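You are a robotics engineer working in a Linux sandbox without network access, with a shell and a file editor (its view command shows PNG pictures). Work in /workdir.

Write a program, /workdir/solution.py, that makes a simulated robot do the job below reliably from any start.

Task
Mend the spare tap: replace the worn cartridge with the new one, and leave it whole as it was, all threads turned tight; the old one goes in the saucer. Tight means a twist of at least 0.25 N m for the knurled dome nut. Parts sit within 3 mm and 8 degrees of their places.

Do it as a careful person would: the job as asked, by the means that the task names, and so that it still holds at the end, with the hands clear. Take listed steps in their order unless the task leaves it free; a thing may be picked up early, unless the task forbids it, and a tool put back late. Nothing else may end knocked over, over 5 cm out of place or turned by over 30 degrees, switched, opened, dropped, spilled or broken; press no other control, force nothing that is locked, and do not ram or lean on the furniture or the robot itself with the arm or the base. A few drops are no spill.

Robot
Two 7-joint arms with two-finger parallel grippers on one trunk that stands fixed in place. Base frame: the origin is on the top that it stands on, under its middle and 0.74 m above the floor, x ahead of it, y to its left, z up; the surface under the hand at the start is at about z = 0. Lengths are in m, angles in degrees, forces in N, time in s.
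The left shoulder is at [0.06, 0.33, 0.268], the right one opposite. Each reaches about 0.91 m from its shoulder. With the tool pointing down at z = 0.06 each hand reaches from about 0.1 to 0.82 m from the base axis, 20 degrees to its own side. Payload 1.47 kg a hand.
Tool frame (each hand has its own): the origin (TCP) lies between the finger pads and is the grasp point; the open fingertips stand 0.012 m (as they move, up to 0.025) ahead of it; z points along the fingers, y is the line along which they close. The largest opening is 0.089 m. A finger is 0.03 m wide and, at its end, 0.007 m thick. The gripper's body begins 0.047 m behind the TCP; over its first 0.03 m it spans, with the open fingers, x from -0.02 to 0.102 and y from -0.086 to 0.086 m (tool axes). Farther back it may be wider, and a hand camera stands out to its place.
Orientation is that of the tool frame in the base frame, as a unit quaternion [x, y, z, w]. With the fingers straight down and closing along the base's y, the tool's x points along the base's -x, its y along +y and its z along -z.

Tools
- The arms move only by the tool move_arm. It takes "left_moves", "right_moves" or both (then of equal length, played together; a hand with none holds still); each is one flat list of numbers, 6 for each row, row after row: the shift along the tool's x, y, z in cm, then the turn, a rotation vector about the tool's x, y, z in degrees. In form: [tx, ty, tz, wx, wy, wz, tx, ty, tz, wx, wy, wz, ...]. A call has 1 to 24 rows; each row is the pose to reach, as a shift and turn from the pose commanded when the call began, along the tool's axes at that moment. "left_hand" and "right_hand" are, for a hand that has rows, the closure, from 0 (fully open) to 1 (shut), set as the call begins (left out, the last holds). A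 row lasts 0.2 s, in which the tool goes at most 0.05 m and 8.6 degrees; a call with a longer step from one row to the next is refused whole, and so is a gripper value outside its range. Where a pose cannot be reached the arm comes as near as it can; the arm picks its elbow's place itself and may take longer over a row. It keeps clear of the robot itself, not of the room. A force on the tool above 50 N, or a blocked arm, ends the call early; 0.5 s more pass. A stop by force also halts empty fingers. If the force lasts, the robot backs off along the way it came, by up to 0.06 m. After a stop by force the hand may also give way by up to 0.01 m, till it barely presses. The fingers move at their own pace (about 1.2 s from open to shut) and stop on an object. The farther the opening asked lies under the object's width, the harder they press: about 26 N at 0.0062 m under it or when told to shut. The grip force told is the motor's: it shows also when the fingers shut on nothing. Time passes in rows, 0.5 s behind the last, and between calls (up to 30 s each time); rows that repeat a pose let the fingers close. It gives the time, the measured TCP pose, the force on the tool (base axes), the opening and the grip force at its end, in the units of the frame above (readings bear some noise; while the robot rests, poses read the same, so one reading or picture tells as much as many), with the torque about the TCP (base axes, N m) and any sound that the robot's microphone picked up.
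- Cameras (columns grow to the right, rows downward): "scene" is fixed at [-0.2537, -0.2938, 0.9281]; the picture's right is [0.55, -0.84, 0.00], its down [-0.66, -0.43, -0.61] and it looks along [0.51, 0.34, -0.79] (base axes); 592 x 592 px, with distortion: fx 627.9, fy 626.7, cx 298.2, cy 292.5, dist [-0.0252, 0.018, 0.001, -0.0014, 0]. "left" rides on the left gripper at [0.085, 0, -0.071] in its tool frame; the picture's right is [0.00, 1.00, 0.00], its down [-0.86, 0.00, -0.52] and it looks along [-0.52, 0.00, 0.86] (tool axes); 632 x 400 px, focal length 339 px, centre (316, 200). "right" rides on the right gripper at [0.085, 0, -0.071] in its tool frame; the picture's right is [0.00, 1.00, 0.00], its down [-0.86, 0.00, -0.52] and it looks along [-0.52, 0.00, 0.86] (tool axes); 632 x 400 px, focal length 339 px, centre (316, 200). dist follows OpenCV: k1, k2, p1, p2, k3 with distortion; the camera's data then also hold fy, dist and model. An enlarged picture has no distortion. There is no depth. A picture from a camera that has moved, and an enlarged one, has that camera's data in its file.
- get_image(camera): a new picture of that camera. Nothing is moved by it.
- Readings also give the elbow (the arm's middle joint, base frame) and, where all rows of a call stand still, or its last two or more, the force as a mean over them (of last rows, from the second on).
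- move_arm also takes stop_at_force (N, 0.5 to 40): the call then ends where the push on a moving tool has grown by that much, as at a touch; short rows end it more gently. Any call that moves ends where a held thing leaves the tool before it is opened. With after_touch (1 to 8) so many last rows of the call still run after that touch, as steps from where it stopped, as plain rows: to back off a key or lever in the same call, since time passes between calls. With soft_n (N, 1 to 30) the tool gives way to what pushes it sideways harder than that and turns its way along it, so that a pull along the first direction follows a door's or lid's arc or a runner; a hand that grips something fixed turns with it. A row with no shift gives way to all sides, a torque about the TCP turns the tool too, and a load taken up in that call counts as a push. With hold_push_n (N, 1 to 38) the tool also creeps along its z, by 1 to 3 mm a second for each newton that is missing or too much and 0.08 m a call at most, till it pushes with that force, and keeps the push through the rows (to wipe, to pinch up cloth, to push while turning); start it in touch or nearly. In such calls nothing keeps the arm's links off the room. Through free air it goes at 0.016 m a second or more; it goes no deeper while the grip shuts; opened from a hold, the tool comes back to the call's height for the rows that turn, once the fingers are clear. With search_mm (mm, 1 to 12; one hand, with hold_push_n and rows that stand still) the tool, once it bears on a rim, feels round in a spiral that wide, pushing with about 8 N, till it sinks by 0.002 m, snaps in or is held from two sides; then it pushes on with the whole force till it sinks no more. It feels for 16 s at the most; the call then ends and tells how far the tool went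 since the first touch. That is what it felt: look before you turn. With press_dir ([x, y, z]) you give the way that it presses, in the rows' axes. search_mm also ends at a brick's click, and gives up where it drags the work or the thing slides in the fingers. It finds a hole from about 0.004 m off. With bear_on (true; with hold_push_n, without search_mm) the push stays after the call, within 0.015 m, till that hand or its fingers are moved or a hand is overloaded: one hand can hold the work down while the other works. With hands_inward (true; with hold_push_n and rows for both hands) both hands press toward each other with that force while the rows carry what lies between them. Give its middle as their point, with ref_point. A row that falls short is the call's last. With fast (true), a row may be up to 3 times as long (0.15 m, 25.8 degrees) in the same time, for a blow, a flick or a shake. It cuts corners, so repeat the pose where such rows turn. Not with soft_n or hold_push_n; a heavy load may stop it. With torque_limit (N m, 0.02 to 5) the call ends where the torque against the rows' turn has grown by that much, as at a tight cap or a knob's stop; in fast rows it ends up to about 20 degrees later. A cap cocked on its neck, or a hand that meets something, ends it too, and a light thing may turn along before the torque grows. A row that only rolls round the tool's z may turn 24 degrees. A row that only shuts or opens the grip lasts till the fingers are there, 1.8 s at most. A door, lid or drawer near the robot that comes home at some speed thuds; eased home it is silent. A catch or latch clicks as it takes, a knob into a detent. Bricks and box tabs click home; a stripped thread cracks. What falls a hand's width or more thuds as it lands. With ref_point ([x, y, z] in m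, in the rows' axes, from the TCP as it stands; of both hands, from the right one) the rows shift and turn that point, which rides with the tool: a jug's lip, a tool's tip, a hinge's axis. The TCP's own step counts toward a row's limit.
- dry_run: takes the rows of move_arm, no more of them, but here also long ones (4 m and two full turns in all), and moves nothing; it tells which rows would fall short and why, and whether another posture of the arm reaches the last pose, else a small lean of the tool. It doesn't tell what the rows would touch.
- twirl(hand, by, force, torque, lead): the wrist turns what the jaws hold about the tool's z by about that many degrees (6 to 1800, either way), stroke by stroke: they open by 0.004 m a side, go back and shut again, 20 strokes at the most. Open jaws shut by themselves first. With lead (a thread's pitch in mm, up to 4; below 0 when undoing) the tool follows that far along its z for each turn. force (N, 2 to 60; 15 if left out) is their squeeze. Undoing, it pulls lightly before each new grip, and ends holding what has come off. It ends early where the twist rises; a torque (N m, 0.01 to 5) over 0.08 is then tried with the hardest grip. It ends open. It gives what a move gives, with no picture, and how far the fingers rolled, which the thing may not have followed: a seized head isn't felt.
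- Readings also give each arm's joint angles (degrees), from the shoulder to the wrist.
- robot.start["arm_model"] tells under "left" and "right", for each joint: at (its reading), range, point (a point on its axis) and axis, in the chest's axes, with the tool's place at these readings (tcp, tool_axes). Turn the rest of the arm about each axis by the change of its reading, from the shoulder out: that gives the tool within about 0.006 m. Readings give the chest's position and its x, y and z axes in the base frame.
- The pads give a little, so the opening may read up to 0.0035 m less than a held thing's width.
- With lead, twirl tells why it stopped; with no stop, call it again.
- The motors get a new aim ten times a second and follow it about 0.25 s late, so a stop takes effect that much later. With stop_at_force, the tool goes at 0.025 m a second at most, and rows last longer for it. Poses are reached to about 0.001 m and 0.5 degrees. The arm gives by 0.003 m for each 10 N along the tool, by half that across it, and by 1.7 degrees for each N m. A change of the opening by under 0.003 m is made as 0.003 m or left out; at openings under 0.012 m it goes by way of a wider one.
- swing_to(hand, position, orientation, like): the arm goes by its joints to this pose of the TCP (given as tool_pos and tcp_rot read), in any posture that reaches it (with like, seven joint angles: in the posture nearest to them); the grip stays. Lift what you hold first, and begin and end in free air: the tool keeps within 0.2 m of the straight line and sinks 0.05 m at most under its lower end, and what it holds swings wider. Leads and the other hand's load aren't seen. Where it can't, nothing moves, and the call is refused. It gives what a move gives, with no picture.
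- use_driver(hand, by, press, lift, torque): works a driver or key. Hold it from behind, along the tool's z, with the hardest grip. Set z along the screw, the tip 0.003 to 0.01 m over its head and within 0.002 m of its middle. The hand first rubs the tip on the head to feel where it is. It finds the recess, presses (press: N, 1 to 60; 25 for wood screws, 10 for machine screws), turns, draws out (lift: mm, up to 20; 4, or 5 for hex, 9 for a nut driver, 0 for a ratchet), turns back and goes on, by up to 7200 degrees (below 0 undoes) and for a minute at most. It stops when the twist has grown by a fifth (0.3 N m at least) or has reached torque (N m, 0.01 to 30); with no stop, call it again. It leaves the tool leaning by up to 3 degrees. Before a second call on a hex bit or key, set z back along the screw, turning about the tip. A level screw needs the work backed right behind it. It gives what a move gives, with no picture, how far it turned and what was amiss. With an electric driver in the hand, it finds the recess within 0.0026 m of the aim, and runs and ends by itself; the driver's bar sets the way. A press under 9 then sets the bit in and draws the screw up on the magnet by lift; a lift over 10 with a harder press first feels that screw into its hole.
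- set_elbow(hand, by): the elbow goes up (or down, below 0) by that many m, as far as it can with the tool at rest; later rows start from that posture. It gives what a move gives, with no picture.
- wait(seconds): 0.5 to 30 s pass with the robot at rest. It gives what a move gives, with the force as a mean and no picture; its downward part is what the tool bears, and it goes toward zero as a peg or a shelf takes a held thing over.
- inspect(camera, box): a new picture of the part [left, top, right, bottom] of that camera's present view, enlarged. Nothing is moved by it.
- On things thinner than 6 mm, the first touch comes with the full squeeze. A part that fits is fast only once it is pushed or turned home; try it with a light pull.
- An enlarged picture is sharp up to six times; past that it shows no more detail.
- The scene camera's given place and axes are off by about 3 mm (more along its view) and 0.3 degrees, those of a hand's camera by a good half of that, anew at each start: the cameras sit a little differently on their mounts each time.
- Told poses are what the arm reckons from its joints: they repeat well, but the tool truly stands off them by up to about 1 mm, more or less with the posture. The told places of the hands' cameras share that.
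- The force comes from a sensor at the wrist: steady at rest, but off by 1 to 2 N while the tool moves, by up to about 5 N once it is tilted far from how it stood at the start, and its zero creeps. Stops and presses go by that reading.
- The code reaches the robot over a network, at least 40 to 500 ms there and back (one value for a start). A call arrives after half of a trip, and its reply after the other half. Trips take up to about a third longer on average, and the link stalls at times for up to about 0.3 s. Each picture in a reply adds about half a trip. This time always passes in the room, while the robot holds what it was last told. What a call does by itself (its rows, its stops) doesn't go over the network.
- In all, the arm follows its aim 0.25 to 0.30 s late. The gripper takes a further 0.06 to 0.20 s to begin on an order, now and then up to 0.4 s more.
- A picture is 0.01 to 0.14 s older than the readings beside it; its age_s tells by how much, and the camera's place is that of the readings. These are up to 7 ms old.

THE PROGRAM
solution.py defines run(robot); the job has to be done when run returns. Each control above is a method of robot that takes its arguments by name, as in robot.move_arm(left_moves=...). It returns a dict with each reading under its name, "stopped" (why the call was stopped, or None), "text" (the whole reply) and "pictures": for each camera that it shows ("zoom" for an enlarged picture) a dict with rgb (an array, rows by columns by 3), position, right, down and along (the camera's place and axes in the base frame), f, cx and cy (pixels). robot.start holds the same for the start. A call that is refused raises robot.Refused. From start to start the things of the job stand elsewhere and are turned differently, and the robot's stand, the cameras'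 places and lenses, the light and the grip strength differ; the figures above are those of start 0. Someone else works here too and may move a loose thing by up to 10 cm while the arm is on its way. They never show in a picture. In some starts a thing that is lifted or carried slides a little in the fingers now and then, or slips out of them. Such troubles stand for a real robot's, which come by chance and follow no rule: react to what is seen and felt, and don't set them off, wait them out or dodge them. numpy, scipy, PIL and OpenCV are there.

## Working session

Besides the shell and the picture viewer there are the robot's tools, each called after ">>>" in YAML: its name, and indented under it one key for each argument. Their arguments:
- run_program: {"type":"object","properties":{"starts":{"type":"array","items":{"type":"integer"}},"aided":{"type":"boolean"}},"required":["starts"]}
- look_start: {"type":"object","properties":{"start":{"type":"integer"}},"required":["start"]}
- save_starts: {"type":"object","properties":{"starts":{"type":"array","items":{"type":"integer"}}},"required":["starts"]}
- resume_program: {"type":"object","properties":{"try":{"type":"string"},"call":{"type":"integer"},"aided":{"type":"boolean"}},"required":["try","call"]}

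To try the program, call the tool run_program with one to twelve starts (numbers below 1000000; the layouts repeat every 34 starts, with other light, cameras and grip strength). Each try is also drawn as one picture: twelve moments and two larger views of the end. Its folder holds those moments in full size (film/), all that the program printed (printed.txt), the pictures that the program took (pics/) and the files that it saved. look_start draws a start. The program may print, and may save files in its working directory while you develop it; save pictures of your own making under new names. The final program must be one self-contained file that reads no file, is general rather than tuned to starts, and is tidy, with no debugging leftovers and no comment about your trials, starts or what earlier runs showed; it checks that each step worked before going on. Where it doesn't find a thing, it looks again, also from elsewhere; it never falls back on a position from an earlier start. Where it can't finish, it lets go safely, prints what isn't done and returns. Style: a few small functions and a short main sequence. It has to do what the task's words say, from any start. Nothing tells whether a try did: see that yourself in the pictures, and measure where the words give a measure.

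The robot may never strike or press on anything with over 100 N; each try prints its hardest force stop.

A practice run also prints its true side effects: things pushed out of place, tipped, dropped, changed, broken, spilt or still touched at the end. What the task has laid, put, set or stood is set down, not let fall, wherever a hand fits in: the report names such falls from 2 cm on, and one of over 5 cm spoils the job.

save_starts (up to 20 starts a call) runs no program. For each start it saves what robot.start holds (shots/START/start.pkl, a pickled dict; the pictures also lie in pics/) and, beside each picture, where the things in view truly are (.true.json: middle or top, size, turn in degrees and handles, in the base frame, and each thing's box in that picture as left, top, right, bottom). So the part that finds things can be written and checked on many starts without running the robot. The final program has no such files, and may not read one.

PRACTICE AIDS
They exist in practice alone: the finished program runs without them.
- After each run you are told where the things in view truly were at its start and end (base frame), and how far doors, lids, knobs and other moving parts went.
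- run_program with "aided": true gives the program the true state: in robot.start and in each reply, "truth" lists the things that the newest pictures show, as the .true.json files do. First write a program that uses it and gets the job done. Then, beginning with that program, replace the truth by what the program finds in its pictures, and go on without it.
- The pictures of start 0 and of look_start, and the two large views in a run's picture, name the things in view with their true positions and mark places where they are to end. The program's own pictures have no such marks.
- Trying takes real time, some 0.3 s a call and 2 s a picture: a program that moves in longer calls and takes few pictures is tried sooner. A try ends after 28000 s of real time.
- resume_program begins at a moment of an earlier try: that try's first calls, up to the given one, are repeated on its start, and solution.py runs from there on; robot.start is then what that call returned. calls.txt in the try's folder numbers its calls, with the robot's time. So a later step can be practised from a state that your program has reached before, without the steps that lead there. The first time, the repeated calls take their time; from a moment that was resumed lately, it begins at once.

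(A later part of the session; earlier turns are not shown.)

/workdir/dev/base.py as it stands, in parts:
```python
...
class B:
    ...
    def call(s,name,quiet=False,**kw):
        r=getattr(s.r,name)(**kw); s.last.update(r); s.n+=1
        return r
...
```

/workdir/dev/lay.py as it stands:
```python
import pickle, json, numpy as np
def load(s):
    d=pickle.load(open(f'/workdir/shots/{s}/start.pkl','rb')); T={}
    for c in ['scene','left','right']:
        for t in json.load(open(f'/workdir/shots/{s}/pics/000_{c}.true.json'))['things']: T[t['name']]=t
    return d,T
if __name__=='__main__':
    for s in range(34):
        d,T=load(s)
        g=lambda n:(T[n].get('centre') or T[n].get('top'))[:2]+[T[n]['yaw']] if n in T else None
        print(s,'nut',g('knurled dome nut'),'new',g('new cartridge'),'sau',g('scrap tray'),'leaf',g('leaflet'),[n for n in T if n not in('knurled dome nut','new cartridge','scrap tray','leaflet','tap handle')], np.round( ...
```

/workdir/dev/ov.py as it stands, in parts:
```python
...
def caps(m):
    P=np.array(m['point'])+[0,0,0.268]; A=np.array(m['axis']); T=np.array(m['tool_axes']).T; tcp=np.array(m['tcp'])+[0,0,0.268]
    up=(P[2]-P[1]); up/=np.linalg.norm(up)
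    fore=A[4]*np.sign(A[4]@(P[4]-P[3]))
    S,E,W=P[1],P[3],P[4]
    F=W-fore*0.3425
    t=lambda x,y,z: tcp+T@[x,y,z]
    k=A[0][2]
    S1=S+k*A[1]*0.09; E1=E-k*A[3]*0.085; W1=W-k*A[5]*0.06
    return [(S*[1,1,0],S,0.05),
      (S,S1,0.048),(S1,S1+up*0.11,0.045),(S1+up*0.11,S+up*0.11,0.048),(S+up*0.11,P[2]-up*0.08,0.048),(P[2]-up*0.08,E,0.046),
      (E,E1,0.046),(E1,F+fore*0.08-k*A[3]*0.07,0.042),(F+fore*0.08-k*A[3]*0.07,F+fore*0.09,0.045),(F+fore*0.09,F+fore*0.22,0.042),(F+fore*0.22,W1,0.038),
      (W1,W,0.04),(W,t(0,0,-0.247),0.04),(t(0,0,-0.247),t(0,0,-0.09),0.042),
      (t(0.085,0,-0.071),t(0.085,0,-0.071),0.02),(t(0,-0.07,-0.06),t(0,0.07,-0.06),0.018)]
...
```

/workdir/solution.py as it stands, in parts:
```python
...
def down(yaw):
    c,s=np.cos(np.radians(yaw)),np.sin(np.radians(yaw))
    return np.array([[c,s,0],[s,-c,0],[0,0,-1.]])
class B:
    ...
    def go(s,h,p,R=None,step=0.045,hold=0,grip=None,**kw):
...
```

View /workdir/pics/m.png

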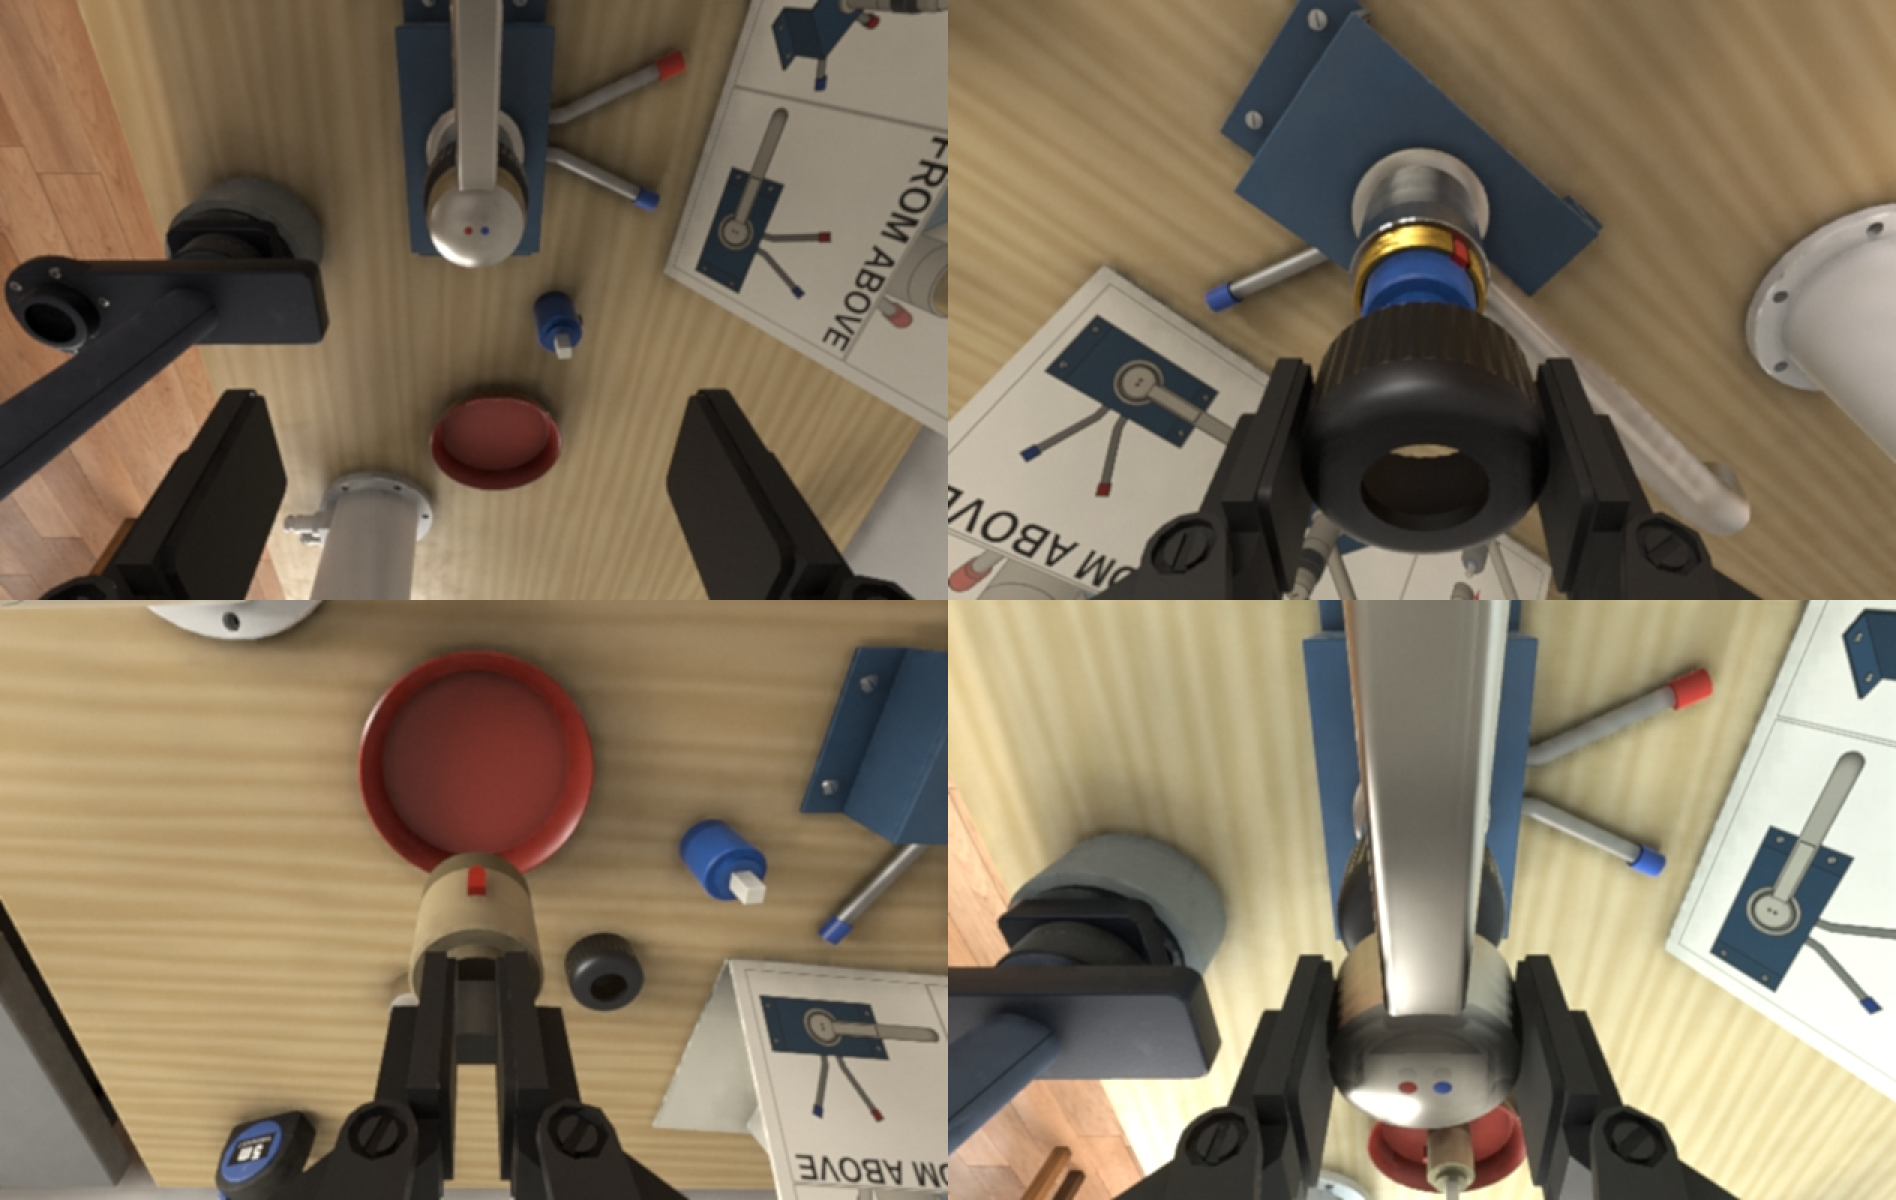

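```bash
cd /workdir && cat > dev/head.py <<'E'
from dataclasses import dataclass

import cv2
import numpy as np
from numpy.linalg import inv, norm
from scipy import ndimage
from scipy.optimize import least_squares
from scipy.sparse.csgraph import dijkstra
from scipy.spatial.distance import cdist
from scipy.spatial.transform import Rotation as Rot

WIDE = 0.089  # the gripper's largest opening
RISE = 0.085  # how far above a grip the hand hovers
TALL = 0.28  # the height assumed for whatever else stands on the bench
PARKED = np.radians([-150, 0, 90, 75, 0, 105, 0])
RANDOM = np.random.default_rng(0)


class Trouble(Exception):
    """A step did not work out."""


# ---------------------------------------------------------------- geometry

def frame(position=(0, 0, 0), axes=np.eye(3)):
    pose = np.eye(4)
    pose[:3, :3], pose[:3, 3] = axes, position
    return pose


def turn(axis, degrees):
    return frame(axes=Rot.from_euler(axis, degrees, degrees=True).as_matrix())


def up(height):
    return frame((0, 0, height))


def standing(x, y, z, yaw):
    return frame((x, y, z)) @ turn("z", yaw)


def yaw_of(pose):
    return np.degrees(np.arctan2(pose[1, 0], pose[0, 0]))


def apply(pose, points):
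    return np.asarray(points) @ pose[:3, :3].T + pose[:3, 3]


def step_between(start, end):
    """Shift (m) and rotation vector (degrees) from one pose to the other, in the first one's axes."""
    step = inv(start) @ end
    return step[:3, 3], Rot.from_matrix(step[:3, :3]).as_rotvec(degrees=True)


E
python3 - <<'E'
s=open('/workdir/dev/kin.py').read()
if not s.startswith('DOWN'):
    open('/workdir/dev/kin_old.py','w').write(s)
E
cat > dev/kin.py <<'E'
def beads(radius, *points):
    """Balls (x, y, z, r) that fill a tube through the points."""
    out = []
    for a, b in zip(points, points[1:] or points):
        a, b = np.array(a, float), np.array(b, float)
        out += list(np.linspace(a, b, 1 + int(np.ceil(norm(b - a) / (0.9 * radius)))))
    return np.c_[np.array(out), np.full(len(out), radius)]


def carried(pose, balls):
    return np.c_[apply(pose, balls[:, :3]), balls[:, 3]]


def gaps(centres, radii, balls):
    """Least gap between each set of balls (n, k, 3) and the other balls."""
    between = cdist(centres.reshape(-1, 3), balls[:, :3]) - balls[:, 3]
    return (between.min(1).reshape(centres.shape[:2]) - radii).min(1)


def hand_balls(opening):
    """The gripper and its camera in the tool frame."""
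    tip, y = 0.025 - 0.013 * (opening / WIDE) ** 2, opening / 2
    balls = [beads(0.038, (0, -0.02, -0.087), (0, 0.02, -0.087)), beads(0.044, (0, 0, -0.13)),
             beads(0.02, (-0.04, 0, -0.11)), beads(0.022, (0.083, 0, -0.071), (0.05, 0, -0.11))]
    for s in (-1, 1):
        balls += [beads(0.02, (0, s * (y + 0.022), -0.052)), beads(0.015, (0, s * (y + 0.008), tip - 0.035)),
                  beads(0.007, (-0.009, s * (y + 0.003), tip - 0.007), (0.009, s * (y + 0.003), tip - 0.007))]
    return np.vstack(balls)


DOWN = turn("x", 180)
MAST = np.vstack([beads(0.02, (0, 0, 0.11), (-0.17, 0, 0.74)), beads(0.07, (-0.13, 0, 0.82)),
                  beads(0.048, (0, 0, 0), (0, 0, 0.06)),
                  beads(0.018, (-0.1, 0.012, 0.105), (0.058, 0.012, 0.105), (0.058, -0.012, 0.105), (-0.1, -0.012, 0.105))])


class Chain:
    """One arm's kinematics and outline, for many postures at once."""

    def __init__(self, model, chest):
        self.at = np.radians(model["at"])
        self.low, self.high = np.radians(model["range"]).T
        self.point, self.axis = np.array(model["point"]) + chest, np.array(model["axis"])
        self.axis /= norm(self.axis, axis=1, keepdims=True)
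        self.tool = frame(np.array(model["tcp"]) + chest, Rot.from_matrix(np.array(model["tool_axes"]).T).as_matrix())
        shoulder, top, elbow, wrist = self.point[1:5]
        side = self.axis[[1, 3, 5]] * self.axis[0, 2]
        upper = (top - shoulder) / norm(top - shoulder)
        fore = self.axis[4] * np.sign(self.axis[4] @ (wrist - elbow))
        housing, neck, root = shoulder + 0.085 * side[0], shoulder + 0.11 * upper, wrist - 0.255 * fore
        links = [beads(0.048, shoulder, housing), beads(0.046, housing + 0.05 * upper, housing + 0.11 * upper, neck),
                 beads(0.046, neck, top - 0.08 * upper, elbow, elbow - 0.085 * side[1]),
                 beads(0.043, elbow - 0.085 * side[1], root - 0.07 * side[1], root),
                 beads(0.04, root, wrist - 0.12 * fore, wrist - 0.06 * side[2], wrist),
                 beads(0.04, wrist, *apply(self.tool, [(0, 0, -0.247), (0, 0, -0.17)]))]
        self.balls = np.vstack(links)
        self.link = np.repeat(range(6), [len(balls) for balls in links])
        self.column = beads(0.052, shoulder * (1, 1, 0), shoulder - (0, 0, 0.05))

    def frames(self, q):
        """How each link has moved, (n, 7, 4, 4)."""
        step = np.tile(np.eye(4), (len(q), 7, 1, 1))
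        turns = Rot.from_rotvec(((q - self.at)[..., None] * self.axis).reshape(-1, 3))
        step[..., :3, :3] = turns.as_matrix().reshape(-1, 7, 3, 3)
        step[..., :3, 3] = self.point - np.einsum("nkij,kj->nki", step[..., :3, :3], self.point)
        for k in range(1, 7):
            step[:, k] = step[:, k - 1] @ step[:, k]
        return step

    def poses(self, q):
        return self.frames(q)[:, 6] @ self.tool

    def solve(self, goals, q, steps=30):
        """Postures near the seeds q for the goal poses, and which of them got there."""
        for _ in range(steps):
            f = self.frames(q)
            now = f[:, 6] @ self.tool
            spin = Rot.from_matrix(goals[..., :3, :3] @ now[:, :3, :3].transpose(0, 2, 1)).as_rotvec()
            error = np.c_[goals[..., :3, 3] - now[:, :3, 3], 0.2 * spin]
            axes = np.einsum("nkij,kj->nki", f[..., :3, :3], self.axis)
            points = np.einsum("nkij,kj->nki", f[..., :3, :3], self.point) + f[..., :3, 3]
            jac = np.concatenate([np.cross(axes, now[:, None, :3, 3] - points), 0.2 * axes], 2)
            dq = (jac @ np.linalg.solve(jac.transpose(0, 2, 1) @ jac + 2e-4 * np.eye(6), error[..., None]))[..., 0]
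            q = np.clip(q + dq / np.maximum(1, abs(dq).max(1, keepdims=True) / 0.5), self.low, self.high)
        return q, norm(error, axis=1) < 0.001

    def slack(self, q):
        """Degrees left to the nearest joint limit."""
        return np.degrees(np.minimum(q - self.low, self.high - q).min(-1))

    def outline(self, q, hand):
        """Centres (n, k, 3), radii and link numbers of the balls of the arm and of `hand`."""
        balls = np.vstack([self.balls, carried(self.tool, hand)])
        link = np.r_[self.link, np.full(len(hand), 6)]
        f = self.frames(q)[:, link]
        return np.einsum("nkij,kj->nki", f[..., :3, :3], balls[:, :3]) + f[..., :3, 3], balls[:, 3], link


E
cat > dev/parts.py <<'E'
# ---------------------------------------------------------------- the parts
# A part's frame lies under its axis; x points along the lever, the spout or the lug.

@dataclass
class Part:
    balls: np.ndarray  # its bulk
    seat: np.ndarray = None  # its place in the tap's frame
    height: float = 0  # of the TCP over its foot when it is held
    width: float = 0  # between the jaws
    yaws: tuple = ()  # of the hand about it

    def grips(self):
        return [up(self.height) @ turn("z", yaw) @ DOWN for yaw in self.yaws]


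CARTRIDGE = Part(np.vstack([beads(0.019, (0, 0, 0.015), (0, 0, 0.03)), beads(0.008, (0, 0, 0.057))]),
                 standing(0, 0, 0.097, 90), 0.073, 0.010, (0, 90, -90))
PARTS = {
    "tap": Part(np.vstack([beads(0.026, (0, 0, 0.05), (0, 0, 0.105)), beads(0.014, (0.04, 0, 0.078), (0.175, 0, 0.125)),
                           beads(0.026, (-0.05, 0.02, 0.022), (0.05, 0.02, 0.022), (0.05, -0.02, 0.022), (-0.05, -0.02, 0.022)),
                           beads(0.018, (-0.05, -0.125, 0.012), (0, -0.04, 0.012), (0.05, -0.125, 0.012))])),
    "saucer": Part(beads(0.018, *[(0.048 * np.cos(a), 0.048 * np.sin(a), 0.008) for a in np.linspace(0, 2 * np.pi, 9)])),
    "handle": Part(np.vstack([beads(0.022, (0, 0, 0.012)), beads(0.011, (0.025, 0, 0.025), (0.085, 0, 0.036))]),
                   up(0.144), 0.024, 0.042, (0, 180)),
    "nut": Part(beads(0.026, (0, 0, 0.012)), up(0.114), 0.023, 0.051, tuple(range(0, 360, 45))),
    "worn cartridge": CARTRIDGE,
    "new cartridge": CARTRIDGE,
}


E
cat > dev/arm.py <<'E'
# ---------------------------------------------------------------- the arms

class Arm:
    """One arm: finds clear postures and ways, and runs them."""

    def __init__(self, bench, side):
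        self.bench, self.side = bench, side
        self.chain = Chain(bench.state["arm_model"][side], np.array(bench.state["chest position"]))
        self.aim = self.pose  # the pose last commanded
        self.holds, self.grip = None, None  # the part in the jaws, and the tool's pose in its frame
        self.at_tap = None  # the posture in which the tap was measured

    def __getitem__(self, reading):
        return np.array(self.bench.state[f"{self.side}_{reading}"])

    @property
    def pose(self):
        return frame(self["tool_pos"], Rot.from_quat(self["tcp_rot"]).as_matrix())

    @property
    def q(self):
        return np.radians(self["joint angles"])

    def hand(self, opening=None):
        """Balls of the gripper and of what it holds."""
        balls = hand_balls(self["opening"] if opening is None else opening)
        return np.vstack([balls, carried(inv(self.grip), PARTS[self.holds].balls)]) if self.holds else balls

    def bulk(self):
        centres, radii, _ = self.chain.outline(self.q[None], self.hand())
        return np.vstack([np.c_[centres[0], radii], self.chain.column])

    def room(self, q, hand, meant=()):
        """Least gap in each posture to the robot itself and to all on the bench but what it is meant to touch."""
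        centres, radii, link = self.chain.outline(q, hand)
        near, far, free = link <= 1, link >= 4, link >= 2
        own = norm(centres[:, near, None] - centres[:, None, far], axis=3) - radii[near, None] - radii[far]
        others = [MAST] + [arm.bulk() for arm in self.bench.arms if arm is not self]
        others += [carried(place, PARTS[name].balls) for name, place in self.bench.places.items() if name not in meant]
        return np.min([own.min((1, 2)), gaps(centres, radii, np.vstack(others)),
                       gaps(centres[:, free], radii[free], self.chain.column),
                       self.bench.room(centres[:, free], radii[free], "table" in meant)], 0)

    def postures(self, goals, hand, meant=(), rise=RISE, seeds=60, like=None):
        """Hover postures from which the hand can come down on a goal, best first: (cost, goal's number, posture)."""
        which = np.repeat(range(len(goals)), seeds)
        q = RANDOM.uniform(np.radians([-170, -80, -170, 60, -170, -90, -170]), np.radians([170, 60, 170, 170, 170, 130, 170]), (len(which), 7))
        q[::6, :6] = (self.q if like is None else like)[:6]
        low, good = self.chain.solve(np.array(goals)[which], q)
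        which, column = which[good], [low[good]]
        if not good.any():
            return []
        good = good[good]
        for height in (rise / 2, rise):
            q, reached = self.chain.solve(up(height) @ np.array(goals)[which], column[-1], 10)
            column.append(q)
            good &= reached
        gap = np.min([self.room(q, hand, meant) for q in column], 0)
        slack = self.chain.slack(np.array(column)).min(0)
        elbow = self.chain.frames(column[0])[:, 2, 2] @ np.r_[self.chain.point[3], 1]
        cost = (np.maximum(0, 0.04 - gap) / 0.012) ** 2 + np.maximum(0, 2 - slack / 10) ** 2 + 8 * (0.57 - elbow)
        cost += norm(q - column[0], axis=1) + 0.2 * norm(q - self.q, axis=1)
        if like is not None:
            cost += norm((q - like)[:, :6], axis=1)
        return [(cost[k], which[k], q[k]) for k in np.argsort(cost) if good[k] and gap[k] > 0.002 and slack[k] > 3]

    def route(self, goal):
        """Postures on a clear way through the air to the goal posture."""
        hand, ends = self.hand(), np.array([self.q, goal])
        lean = np.cos(np.radians(50 if self.holds else 110))
        end_room = self.room(ends, hand) - 0.003

        def clear(q):
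            need = np.minimum(0.03, (end_room + 0.03 * cdist(q, ends)).min(1))
            return (self.room(q, hand) > need) & (-self.chain.poses(q)[:, 2, 2] > lean)

        nodes = [self.chain.solve(up(height) @ self.chain.poses(ends), ends, 12)[0] for height in (0.06, 0.12, 0.2)]
        for spread in (0.15, 0.3, 0.6, 1.0):
            middle = ends[0] + np.clip(RANDOM.uniform(-0.5, 1.5, (150, 1)), 0, 1) * (ends[1] - ends[0])
            nodes.append(middle + RANDOM.normal(0, spread, (150, 7)))
        nodes = np.vstack(nodes)
        nodes = np.vstack([ends, nodes[clear(nodes) & (self.chain.slack(nodes) > 3)]])
        weight = np.array([1, 1.5, 1, 1, 0.7, 0.7, 0.4])
        cost, tried = cdist(nodes * weight, nodes * weight) + 0.5, set()
        for _ in range(1500):
            before, way = dijkstra(cost, indices=1, return_predecessors=True)[1], [0]
            while before[way[-1]] >= 0:
                way.append(before[way[-1]])
            if way == [0]:
                break
            for a, b in set(zip(way, way[1:])) - tried:
                if not clear(np.linspace(nodes[a], nodes[b], 3 + int(abs(nodes[a] - nodes[b]).max() / 0.06))).all():
                    cost[a, b] = cost[b, a] = np.inf
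                    break
                tried.add((a, b))
            else:
                return nodes[way[1:]]
        raise Trouble(f"the {self.side} arm finds no clear way")

    def swing(self, q, pose=None):
        """Go to the posture by the joints, in legs short enough for the robot to take them as they are."""
        line = self.chain.poses(np.linspace(self.q, q, 11))
        track = line[:, :3, 3]
        if (norm(track - np.linspace(track[0], track[-1], 11), axis=1).max() > 0.12
                or track[:, 2].min() < track[[0, -1], 2].min() - 0.03):
            self.swing((self.q + q) / 2)
            return self.swing(q, pose)
        pose = line[-1] if pose is None else pose
        reply = self.bench.call("swing_to", hand=self.side, position=pose[:3, 3].tolist(), like=np.degrees(q).tolist(),
                                orientation=Rot.from_matrix(pose[:3, :3]).as_quat().tolist())
        self.aim = self.pose if reply["stopped"] else pose
        if reply["stopped"]:
            raise Trouble(f"the {self.side} arm was stopped on its way")

    def travel(self, q, pose=None):
        for via in self.route(q)[:-1]:
            self.swing(via)
        self.swing(q, pose)

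    def approach(self, goals, opening=None, meant=(), rise=RISE, like=None):
        """Hover over whichever of the goal poses is best to reach, and return its number."""
        failed = []
        for seeds in (60, 300):
            for _, k, q in self.postures(goals, self.hand(opening), meant, rise, seeds, like):
                if len(failed) > 6 or any(norm(q - other) < 0.5 for other in failed):
                    continue
                try:
                    self.travel(q, up(rise) @ goals[k])
                    if self.reaches(goals[k]):
                        return k
                except Blocked:
                    pass
                failed.append(q)
        raise Trouble(f"the {self.side} arm cannot get there")

    def reaches(self, goal):
        shift, spin = step_between(self.aim, goal)
        return "short" not in self.bench.call("dry_run", **{f"{self.side}_moves": np.r_[100 * shift, spin].tolist()})["text"]

    def rows(self, rows, **options):
        reply = self.bench.call("move_arm", **{f"{self.side}_moves": np.ravel(rows).tolist()}, **options)
        last = frame(np.array(rows[-1][:3]) / 100, Rot.from_rotvec(rows[-1][3:], degrees=True).as_matrix())
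        self.aim = self.pose if reply["stopped"] or "hold_push_n" in options else self.aim @ last
        return reply

    def move(self, goal, step=0.02, **options):
        """Go straight to the pose, `step` a row."""
        while True:
            shift, spin = step_between(self.aim, goal)
            count = int(np.ceil(max(norm(shift) / step, norm(spin) / 8, 1)))
            reply = self.rows([np.r_[100 * shift, spin] * k / count for k in range(1, min(count, 24) + 1)], **options)
            if count <= 24 or reply["stopped"]:
                return reply

    def roll(self, degrees, sink=0.0, step=24, **options):
        count = int(np.ceil(abs(degrees) / step)) or 1
        return self.rows([[0, 0, 100 * sink * k / count, 0, 0, degrees * k / count] for k in range(1, count + 1)], **options)

    def jaws(self, opening):
        self.rows([[0.0] * 6], **{f"{self.side}_hand": float(np.clip(1 - opening / WIDE, 0, 1))})

    def free_roll(self, opening, meant):
        """How far the hand may roll either way from where it stands, in degrees."""
        turns = np.arange(-350, 351, 5)
        q = self.q + np.outer(np.radians(turns), np.eye(7)[6]) * np.sign(self.chain.axis[6] @ self.chain.tool[:3, 2])
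        gap = self.room(q, self.hand(opening), meant)
        barred = (gap < min(0.015, gap[turns == 0][0] - 0.002)) | (abs(q[:, 6]) > np.radians(168))
        return turns[barred & (turns < 0)].max() + 5, turns[barred & (turns > 0)].min() - 5


E
```

```text
(no output)
```

```bash
cd /workdir && python3 - <<'E'
s=open('dev/arm.py').read()
old=s[s.index('    def room(self, q, hand, meant=()):'):s.index('    def route(self, goal):')]
new='''    def room(self, q, hand, over=None):
        """Least gaps (2, n) to the robot itself and to the bench, leaving out what stands under the point `over`."""
        centres, radii, link = self.chain.outline(q, hand)
        near, far, free = link <= 1, link >= 4, link >= 2
        own = norm(centres[:, near, None] - centres[:, None, far], axis=3) - radii[near, None] - radii[far]
        rest = np.vstack([MAST] + [arm.bulk() for arm in self.bench.arms if arm is not self])
        robot = [own.min((1, 2)), gaps(centres, radii, rest), gaps(centres[:, free], radii[free], self.chain.column)]
        return np.array([np.min(robot, 0), self.bench.room(centres[:, free], radii[free], over)])

    def postures(self, goals, opening, rise=RISE, seeds=60, like=None):
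        """Hover postures from which the hand can come down on a goal, best first: (cost, goal's number, posture)."""
        goals, which = np.array(goals), np.repeat(range(len(goals)), seeds)
        q = np.radians(RANDOM.uniform([-170, -80, -170, 60, -170, -90, -170], [170, 60, 170, 170, 170, 130, 170], (len(which), 7)))
        q[::6, :6] = (self.q if like is None else like)[:6]
        low, good = self.chain.solve(goals[which], q)
        if not good.any():
            return []
        which, low = which[good], low[good]
        middle = self.chain.solve(up(rise / 2) @ goals[which], low, 10)[0]
        high, good = self.chain.solve(up(rise) @ goals[which], middle, 10)
        gap = np.min([self.room(q, hand_balls(opening), goals[0, :3, 3]) for q in (low, middle, high)], 0)
        slack = self.chain.slack(np.array([low, high])).min(0)
        elbow = self.chain.frames(low)[:, 2, 2] @ np.r_[self.chain.point[3], 1]
        cost = ((np.maximum(0, 0.04 - gap) / 0.012) ** 2).sum(0) + np.maximum(0, 2 - slack / 10) ** 2 + 8 * (0.57 - elbow)
        cost += norm(high - low, axis=1) + 0.2 * norm(high - self.q, axis=1)
        if like is not None:
            cost += norm((high - like)[:, :6], axis=1)
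        good &= (gap.min(0) > 0.002) & (slack > 3)
        return [(cost[k], which[k], high[k]) for k in np.argsort(cost) if good[k]]

'''
s=s.replace(old,new)
s=s.replace("end_room = self.room(ends, hand) - 0.003","end_room = self.room(ends, hand)[..., None, :] - 0.003")
s=s.replace('''            need = np.minimum(0.03, (end_room + 0.03 * cdist(q, ends)).min(1))
            return (self.room(q, hand) > need) & (-self.chain.poses(q)[:, 2, 2] > lean)''','''            need = np.minimum(0.03, (end_room + 0.02 * cdist(q, ends)).min(-1))
            return (self.room(q, hand) > need).all(0) & (-self.chain.poses(q)[:, 2, 2] > lean)''')
s=s.replace('raise Trouble(f"the {self.side} arm finds no clear way")','raise Blocked(f"the {self.side} arm finds no clear way")')
s=s.replace('def approach(self, goals, opening=None, meant=(), rise=RISE, like=None):','def approach(self, goals, opening, rise=RISE, like=None):')
s=s.replace('self.postures(goals, self.hand(opening), meant, rise, seeds, like)','self.postures(goals, opening, rise, seeds, like)')
s=s.replace('raise Trouble(f"the {self.side} arm cannot get there")','raise Blocked(f"the {self.side} arm cannot get there")')
s=s.replace('def free_roll(self, opening, meant):','def free_roll(self, opening):')
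s=s.replace('''        gap = self.room(q, self.hand(opening), meant)
        barred = (gap < min(0.015, gap[turns == 0][0] - 0.002)) | (abs(q[:, 6]) > np.radians(168))''','''        gap = self.room(q, hand_balls(opening), self.pose[:3, 3])
        barred = (gap < np.minimum(0.015, gap[:, turns == 0] - 0.002)).any(0) | (abs(q[:, 6]) > np.radians(168))''')
open('dev/arm.py','w').write(s)
s=open('dev/head.py').read()
s=s.replace('''    """A step did not work out."""
''','''    """A step did not work out."""


class Blocked(Trouble):
    """An arm has no way to where it should go."""
''')
open('dev/head.py','w').write(s)
E
cat > dev/see.py <<'E'
# ---------------------------------------------------------------- seeing

class Picture:
    def __init__(self, data, mount=np.eye(4)):
        self.told = frame(data["position"], np.c_[data["right"], data["down"], data["along"]])
        self.pose = self.told @ mount
        self.focal, self.centre = np.array([data["f"], data.get("fy", data["f"])]), np.array([data["cx"], data["cy"]])
        self.rgb = np.asarray(data["rgb"], np.float32)
        if "dist" in data:
            self.rgb = cv2.undistort(self.rgb, np.c_[np.diag([*self.focal, 1])[:, :2], [*self.centre, 1]], np.array(data["dist"]))
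        self.size = np.array(self.rgb.shape[1::-1])

    def project(self, points):
        local = apply(inv(self.pose), points)
        return local[..., :2] / np.maximum(local[..., 2:], 1e-3) * self.focal + self.centre

    def onto(self, pixel, height):
        """Where the pixel's ray meets the level plane at that height."""
        ray = self.pose[:3, :3] @ np.r_[(pixel - self.centre) / self.focal, 1]
        return self.pose[:3, 3] + ray * (height - self.pose[2, 3]) / ray[2]

    def scale(self, point):
        """Pixels to the metre there."""
        return self.focal[0] / max(apply(inv(self.pose), point)[2], 1e-3)


E
cat > dev/bench.py <<'E'
# ---------------------------------------------------------------- the bench

CELL = 0.01
CELLS = np.stack(np.meshgrid(np.arange(-0.3, 0.7, CELL), np.arange(-0.7, 0.8, CELL), [0.0], indexing="ij"), -1)[:, :, 0]


def at_cells(grid, points):
    """The map's values under the points."""
    index = np.rint((points[..., :2] - CELLS[0, 0, :2]) / CELL).astype(int).clip(0, np.array(grid.shape) - 1)
    return grid[index[..., 0], index[..., 1]]


class Bench:
    """The link to the robot, and what is known of the things round it."""

    def __init__(self, robot):
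        self.robot, self.state = robot, dict(robot.start)
        self.arms = [Arm(self, side) for side in ("right", "left")]
        self.places = {}  # the pose of each part that is not in a hand
        self.mounts = {camera: np.eye(4) for camera in ("scene", "left", "right")}  # corrections to the cameras' poses
        self.open = np.zeros(CELLS.shape[:2])  # distance to anything that may be tall

    def call(self, control, **arguments):
        try:
            reply = getattr(self.robot, control)(**arguments)
        except self.robot.Refused as refusal:
            raise Blocked(f"{control} was refused: {refusal}")
        self.state.update(reply)
        return reply

    def picture(self, camera):
        return Picture(self.call("get_image", camera=camera)["pictures"][camera], self.mounts[camera])

    def zoom(self, camera, view, point, radius):
        """An enlarged picture of the surroundings of a point in the camera's present view."""
        half = np.clip(radius * view.scale(point), 25, view.size.min() / 2 - 1)
        middle = np.clip(view.project(point), half, view.size - half - 1)
        box = np.r_[middle - half, middle + half].round().astype(int).tolist()
        return Picture(self.call("inspect", camera=camera, box=box)["pictures"]["zoom"], self.mounts[camera])

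    def room(self, centres, radii, over=None):
        """Least gap from each set of balls to the bench and what stands on it."""
        things = np.vstack([[(9, 9, 9, 0)]] + [carried(place, PARTS[name].balls) for name, place in self.places.items()])
        x, z = centres[..., 0], centres[..., 2]
        free = [np.maximum(at_cells(self.open, centres), z - TALL), x + 0.26, 0.58 - x]
        if over is None:
            free.append(z)
        else:
            things = things[norm(things[:, :2] - over[:2], axis=1) > 0.025]
        return np.minimum((np.min(free, 0) - radii).min(1), gaps(centres, radii, things))


def look_down(arm, x, y):
    """Hold the hand's camera over a point of the bench, looking straight down."""
    tools = [standing(x, y, 0.52, yaw) @ DOWN @ turn("y", 31) @ frame((-0.085, 0, 0.071)) for yaw in (180,)]
    arm.approach(tools, WIDE, rise=0)


E
cat > dev/aid.py <<'E'
# ---- dev only
import pickle, time, traceback
np.set_printoptions(precision=4, suppress=True, linewidth=200)
LOG, TEXT = [], []
TRUE_NAMES = {"handle": "tap handle", "nut": "knurled dome nut", "saucer": "scrap tray"}
def note(*a):
    TEXT.append(' '.join(str(x) for x in a))
_call = Bench.call
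def logged_call(self, control, **kw):
    t = time.process_time()
    try:
        r = _call(self, control, **kw)
    except Blocked as e:
        LOG.append(dict(control=control, kw=kw, refused=str(e))); note(len(LOG), control, 'REFUSED', e); raise
    e = {k: v for k, v in self.state.items() if k not in ('pictures', 'arm_model')}
    e['pics'] = {c: {k: v for k, v in p.items() if k != 'rgb'} for c, p in (r.get('pictures') or {}).items()}
    e.update(control=control, kw=kw, places={k: v.copy() for k, v in self.places.items()}, tag=TAG[0],
             holds={a.side: (a.holds, a.grip) for a in self.arms}, mounts={k: v.copy() for k, v in self.mounts.items()})
    LOG.append(e)
    side = kw.get('hand') or ('left' if 'left_moves' in kw else 'right' if 'right_moves' in kw else None)
    extra = ' | '.join(l for l in r['text'].split('\n') if l and not l.startswith(('left_', 'right_', 'chest', 'time', 'left joints', 'right joints', 'stopped in')))
    if side and control != 'dry_run':
        a = [a for a in self.arms if a.side == side][0]
        opts = {k: v for k, v in kw.items() if not k.endswith('moves') and k not in ('hand', 'position', 'orientation', 'like')}
        note(len(LOG), '%.1f' % r['time_s'], control, side[0], opts or '', 'p', a['tool_pos'], 'yaw %.1f' % yaw_of(a.pose), 'F', a['wrist_force'], 'Tz', a['torque'][2], 'o', a['opening'], 'g', a['grip_force'],
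             'q', a['joint angles'].round().astype(int), ('STOP ' + str(r['stopped'])[:90]) if r['stopped'] else '', extra[:300])
    else:
        note(len(LOG), control, kw.get('camera', ''), TAG[0], extra[:260] if control == 'dry_run' else '')
    return r
Bench.call = logged_call
TAG = ['']
def true_place(bench, name):
    for t in bench.state.get('truth') or []:
        if t['name'] == TRUE_NAMES.get(name, name) or t['name'] == name:
            return place_of(name, t)
def place_of(name, t):
    if name == 'saucer':
        c = t.get('top') or t['centre']; return standing(c[0], c[1], 0, 0)
    yaw = t['yaw'] + (180 if name == 'handle' else -90 if 'cartridge' in name else 0)
    off = 0.035 if name == 'handle' else 0.0015 if 'cartridge' in name else 0
    return standing(t['centre'][0], t['centre'][1], t['foot_top_z'][0], yaw) @ frame((-off, 0, 0))
_run = run
def run(robot):
    LOG.clear(); TEXT.clear(); t = time.process_time()
    try:
        _run(robot)
    except Exception:
        note(traceback.format_exc()); print(traceback.format_exc()[-700:])
    pickle.dump(dict(log=LOG, start={k: v for k, v in robot.start.items() if k != 'pictures'}), open('log.pkl', 'wb'))
    open('log.txt', 'w').write('\n'.join(TEXT))
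    print('calls', len(LOG), 'sim', [e for e in LOG if 'time_s' in e][-1]['time_s'] if LOG else 0, 'cpu %.0f' % (time.process_time() - t))
E
cat > dev/x1.py <<'E'
def learn(bench):
    for name in ('handle','nut','saucer','new cartridge'):
        p=true_place(bench,name)
        if p is not None: bench.places[name]=p
    if 'handle' in bench.places: bench.places['tap']=bench.places['handle']@up(-0.144)
    for t in bench.state.get('truth') or []:
        if t['name']=='leaflet':
            local=apply(inv(standing(*t['centre'],t['yaw'])),CELLS)
            bench.leaf=(abs(local[...,0])<t['size'][0]/2)&(abs(local[...,1])<t['size'][1]/2)
def run(robot):
    bench=Bench(robot); bench.leaf=CELLS[...,0]<-0.1; learn(bench)
    right,left=bench.arms
    for arm,y in sorted([(left,0.18),(right,-0.18)],key=lambda a:abs(a[0].pose[1,3])):
        try: look_down(arm,0.2,y)
        except Blocked as e: print('blocked',arm.side,e); late=(arm,y)
    for arm,y in [(left,0.18),(right,-0.18)]:
        if abs(arm.pose[1,3]-y)>0.01: look_down(arm,0.2,y)
    TAG[0]='survey'; views={}
    for c in ('scene','left','right'):
        views[c]=bench.picture(c); learn(bench)
    tap=bench.places['tap']; TAG[0]='hub far'
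    bench.zoom('left',views['left'],apply(tap,(0,0,0.171)),0.04)
    bench.open=ndimage.distance_transform_edt(~bench.leaf)*CELL
    def cost(arm):
        other=[a for a in bench.arms if a is not arm][0]
        keep=bench.state[other.side+'_joint angles']; bench.state[other.side+'_joint angles']=np.degrees(PARKED)
        c=[]
        for name in ('handle','nut','new cartridge'):
            if name in bench.places:
                p=arm.postures([bench.places[name]@g for g in PARTS[name].grips()],PARTS[name].width+0.02)
                c.append(round(p[0][0],1) if p else 99)
        bench.state[other.side+'_joint angles']=keep
        note(arm.side,c); return sum(c[:2])+min(c[-1],15)
    main,other=sorted(bench.arms,key=cost)
    other.travel(PARKED); main.jaws(0.065)
    main.approach([bench.places['handle']@g for g in PARTS['handle'].grips()],0.065)
    lo,hi=main.free_roll(0.065); note('roll',lo,hi); print(main.side,'roll',lo,hi)
    TAG[0]='hub'; v=bench.picture(main.side); bench.zoom(main.side,v,apply(tap,(0,0,0.171)),0.015)
    for r in (max(lo,-90),min(hi,90)-max(lo,-90),-min(hi,90)):
        main.roll(r)
    if 'new cartridge' in bench.places:
        c=bench.places['new cartridge']; main.jaws(0.035)
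        try:
            main.approach([c@g for g in CARTRIDGE.grips()],0.035)
            TAG[0]='cart'; v=bench.picture(main.side); bench.zoom(main.side,v,apply(c,(0,0,0.03)),0.04)
        except Blocked as e: print('cart',e)
    else: print('no cart')
E
cat > mk.sh <<'E'
#!/bin/sh
cd /workdir/dev && cat head.py kin.py parts.py arm.py see.py bench.py "$@" > ../solution.py && python3 -m py_compile ../solution.py
E
chmod +x mk.sh; ./mk.sh x1.py aid.py && echo ok
```

```text
ok
```

```bash
cd /workdir && cat > dev/fake.py <<'E'
import sys, time, numpy as np
sys.path.insert(0,'/workdir/dev'); sys.path.insert(0,'/workdir')
from lay import load
import solution as S
from scipy.spatial.transform import Rotation as Rot
class Fake:
    class Refused(Exception): pass
    def __init__(s,n):
        s.start,T=load(n); s.start['truth']=list(T.values()); s.st=dict(s.start); s.t=0; s.swings=0
        s.ch={h:S.Chain(s.start['arm_model'][h],np.array(s.start['chest position'])) for h in ('left','right')}
    def put(s,h,q):
        P=s.ch[h].poses(q[None])[0]
        s.st[h+'_joint angles']=np.degrees(q); s.st[h+'_tool_pos']=P[:3,3]; s.st[h+'_tcp_rot']=Rot.from_matrix(P[:3,:3]).as_quat()
    def rep(s,**k): return {**s.st,'text':'ok','stopped':None,'pictures':{},'time_s':s.t,**k}
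    def swing_to(s,hand,position,orientation,like):
        s.t+=1+abs(np.array(like)-s.st[hand+'_joint angles']).max()/45; s.swings+=1
        s.put(hand,np.radians(like)); return s.rep()
    def dry_run(s,**k): return s.rep()
    def move_arm(s,**k):
        for h in ('left','right'):
            if h+'_moves' in k:
                q=np.radians([s.st[h+'_joint angles']]); P=s.ch[h].poses(q)[0]
                for r in np.reshape(k[h+'_moves'],(-1,6)):
                    if not r[:5].any(): 
                        q0=np.radians([s.st[h+'_joint angles']]); q=q0+np.radians(r[5])*np.eye(7)[6]*np.sign(s.ch[h].axis[6]@s.ch[h].tool[:3,2])
                    else: q,ok=s.ch[h].solve(P@S.frame(r[:3]/100,Rot.from_rotvec(r[3:],degrees=True).as_matrix()),q,8)
                    s.t+=0.2
                s.put(h,q[0]); s.t+=0.6
            if h+'_hand' in k: s.st[h+'_opening']=0.089*(1-k[h+'_hand'])
        return s.rep()
    def get_image(s,camera): return s.rep(pictures={camera:s.start['pictures'][camera]})
    def inspect(s,camera,box): return s.rep(pictures={'zoom':s.start['pictures'][camera]})
if __name__=='__main__':
    import os; os.makedirs('/tmp/fake',exist_ok=True); os.chdir('/tmp/fake')
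    for n in map(int,sys.argv[1:]):
        f=Fake(n); print('--',n,end=' '); S.run(f); print('   swings',f.swings,[t for t in S.TEXT if t.startswith(('left','right'))])
E
python3 dev/fake.py $(seq 0 33) 2>&1 | tail -150
```

```text
-- 0 left roll -195 135
calls 23 sim 21.671061374278306 cpu 2
   swings 6 ['right [np.float64(3.2), np.float64(7.6), np.float64(0.9)]', 'left [np.float64(3.4), np.float64(6.8), np.float64(1.1)]']
-- 1 right roll -150 180
calls 25 sim 29.688742664964234 cpu 2
   swings 8 ['right [np.float64(3.2), np.float64(7.5), np.float64(0.9)]', 'left [np.float64(3.5), np.float64(6.8), np.float64(3.7)]']
-- 2 right roll -155 175
calls 24 sim 31.642026903219822 cpu 2
   swings 7 ['right [np.float64(2.4), np.float64(6.7), np.float64(2.5)]', 'left [np.float64(4.2), np.float64(8.1), np.float64(1.6)]']
-- 3 right roll -150 180
no cart
calls 18 sim 19.99409747335062 cpu 1
   swings 5 ['right [np.float64(2.3), np.float64(6.6)]', 'left [np.float64(2.9), np.float64(6.6)]']
-- 4 left roll -195 140
cart the left arm cannot get there
calls 19 sim 19.765374208051227 cpu 2
   swings 5 ['right [np.float64(3.2), np.float64(7.8), np.float64(11.0)]', 'left [np.float64(3.5), np.float64(6.8), np.float64(11.0)]']
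-- 5 left roll -190 140
calls 23 sim 22.04425566437879 cpu 2
   swings 6 ['right [np.float64(3.2), np.float64(7.5), np.float64(3.8)]', 'left [np.float64(3.4), np.float64(6.8), np.float64(2.4)]']
-- 6 left roll -195 135
calls 23 sim 21.87520005264685 cpu 1
   swings 6 ['right [np.float64(3.2), np.float64(7.6), np.float64(2.0)]', 'left [np.float64(3.5), np.float64(6.8), np.float64(1.1)]']
-- 7 left roll -190 140
calls 23 sim 22.550709608180632 cpu 1
   swings 6 ['right [np.float64(3.2), np.float64(7.6), np.float64(3.7)]', 'left [np.float64(3.5), np.float64(6.8), np.float64(3.3)]']
-- 8 right roll -150 180
calls 25 sim 23.79843801962111 cpu 1
   swings 8 ['right [np.float64(2.3), np.float64(6.6), np.float64(1.4)]', 'left [np.float64(3.0), np.float64(6.5), np.float64(2.8)]']
-- 9 left roll -185 145
calls 23 sim 23.300131218336688 cpu 2
   swings 6 ['right [np.float64(2.2), np.float64(6.1), np.float64(3.2)]', 'left [np.float64(2.2), np.float64(5.5), np.float64(1.2)]']
-- 10 left roll -195 135
calls 23 sim 21.943113317275092 cpu 2
   swings 6 ['right [np.float64(3.2), np.float64(7.7), np.float64(2.8)]', 'left [np.float64(3.5), np.float64(6.8), np.float64(1.0)]']
-- 11 left roll -190 140
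calls 23 sim 22.686444958690405 cpu 1
   swings 6 ['right [np.float64(3.2), np.float64(7.4), np.float64(2.2)]', 'left [np.float64(3.5), np.float64(6.8), np.float64(1.6)]']
-- 12 right roll -150 180
calls 24 sim 22.123536794421632 cpu 2
   swings 7 ['right [np.float64(3.2), np.float64(7.5), np.float64(1.0)]', 'left [np.float64(3.5), np.float64(6.8), np.float64(1.4)]']
-- 13 left roll -195 135
no cart
calls 18 sim 18.243484041243796 cpu 1
   swings 5 ['right [np.float64(3.2), np.float64(7.5)]', 'left [np.float64(3.4), np.float64(6.8)]']
-- 14 right roll -150 180
calls 23 sim 22.198768447762475 cpu 2
   swings 6 ['right [np.float64(2.3), np.float64(6.6), np.float64(1.0)]', 'left [np.float64(2.9), np.float64(6.6), np.float64(0.9)]']
-- 15 right roll -150 185
calls 23 sim 28.214557907845528 cpu 2
   swings 6 ['right [np.float64(2.2), np.float64(9.8), np.float64(1.1)]', 'left [np.float64(2.3), np.float64(10.5), np.float64(0.9)]']
-- 16 left roll -195 135
calls 23 sim 21.66076718334854 cpu 2
   swings 6 ['right [np.float64(3.2), np.float64(7.5), np.float64(3.4)]', 'left [np.float64(3.5), np.float64(6.8), np.float64(1.0)]']
-- 17 left roll -195 140
calls 24 sim 25.805606746242795 cpu 2
   swings 7 ['right [np.float64(3.2), np.float64(7.5), np.float64(1.9)]', 'left [np.float64(3.4), np.float64(6.8), np.float64(1.0)]']
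-- 18 right roll -325 5
calls 24 sim 26.96931518525787 cpu 2
   swings 7 ['right [np.float64(3.0), np.float64(10.4), np.float64(1.7)]', 'left [np.float64(5.5), np.float64(11.7), np.float64(1.6)]']
-- 19 left roll -220 110
calls 23 sim 27.99934102403021 cpu 2
   swings 6 ['right [np.float64(2.4), np.float64(6.7), np.float64(3.4)]', 'left [np.float64(3.3), np.float64(6.8), np.float64(1.2)]']
-- 20 right roll -155 175
calls 25 sim 29.197733447604254 cpu 2
   swings 8 ['right [np.float64(2.4), np.float64(6.6), np.float64(6.2)]', 'left [np.float64(4.2), np.float64(6.8), np.float64(6.5)]']
-- 21 left roll -190 140
calls 23 sim 22.008056850814338 cpu 2
   swings 6 ['right [np.float64(3.2), np.float64(7.4), np.float64(0.7)]', 'left [np.float64(3.4), np.float64(6.8), np.float64(0.8)]']
-- 22 left roll -190 140
calls 23 sim 22.013576098899318 cpu 14
   swings 6 ['right [np.float64(3.2), np.float64(7.4), np.float64(2.3)]', 'left [np.float64(3.4), np.float64(6.7), np.float64(2.6)]']
-- 23 left roll -200 130
calls 23 sim 21.06547109546152 cpu 2
   swings 6 ['right [np.float64(2.3), np.float64(6.6), np.float64(1.9)]', 'left [np.float64(2.9), np.float64(6.8), np.float64(0.9)]']
-- 24 left roll -195 135
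calls 23 sim 21.593388214826053 cpu 2
   swings 6 ['right [np.float64(3.2), np.float64(7.4), np.float64(4.5)]', 'left [np.float64(3.5), np.float64(6.8), np.float64(3.6)]']
-- 25 left roll -195 135
calls 23 sim 22.519725839034994 cpu 2
   swings 6 ['right [np.float64(3.2), np.float64(7.5), np.float64(3.0)]', 'left [np.float64(3.4), np.float64(6.8), np.float64(2.1)]']
-- 26 right roll -155 180
calls 24 sim 30.130853964457522 cpu 2
   swings 7 ['right [np.float64(2.4), np.float64(6.5), np.float64(2.8)]', 'left [np.float64(4.0), np.float64(8.6), np.float64(5.0)]']
-- 27 right roll -155 175
calls 25 sim 32.68700669983806 cpu 2
   swings 8 ['right [np.float64(2.4), np.float64(6.6), np.float64(2.0)]', 'left [np.float64(4.2), np.float64(8.4), np.float64(1.3)]']
-- 28 left roll -190 140
calls 23 sim 21.276973487744456 cpu 2
   swings 6 ['right [np.float64(3.2), np.float64(7.4), np.float64(0.8)]', 'left [np.float64(3.4), np.float64(6.8), np.float64(0.8)]']
-- 29 left roll -195 135
calls 23 sim 23.013736968864414 cpu 2
   swings 6 ['right [np.float64(3.2), np.float64(7.6), np.float64(2.1)]', 'left [np.float64(3.4), np.float64(6.8), np.float64(1.0)]']
-- 30 left roll -190 140
calls 23 sim 21.950335366615086 cpu 2
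   swings 6 ['right [np.float64(3.2), np.float64(7.4), np.float64(1.1)]', 'left [np.float64(3.4), np.float64(6.8), np.float64(0.9)]']
-- 31 right roll -330 0
calls 25 sim 33.09491615505341 cpu 16
   swings 8 ['right [np.float64(4.0), np.float64(10.4), np.float64(5.0)]', 'left [np.float64(4.1), np.float64(11.8), np.float64(5.5)]']
-- 32 left roll -195 135
calls 23 sim 22.25529551745386 cpu 2
   swings 6 ['right [np.float64(3.2), np.float64(7.6), np.float64(11.4)]', 'left [np.float64(3.5), np.float64(6.8), np.float64(9.5)]']
-- 33 left roll -190 140
calls 23 sim 21.823621103560882 cpu 2
   swings 6 ['right [np.float64(3.2), np.float64(7.4), np.float64(1.5)]', 'left [np.float64(3.5), np.float64(6.8), np.float64(1.1)]']
```

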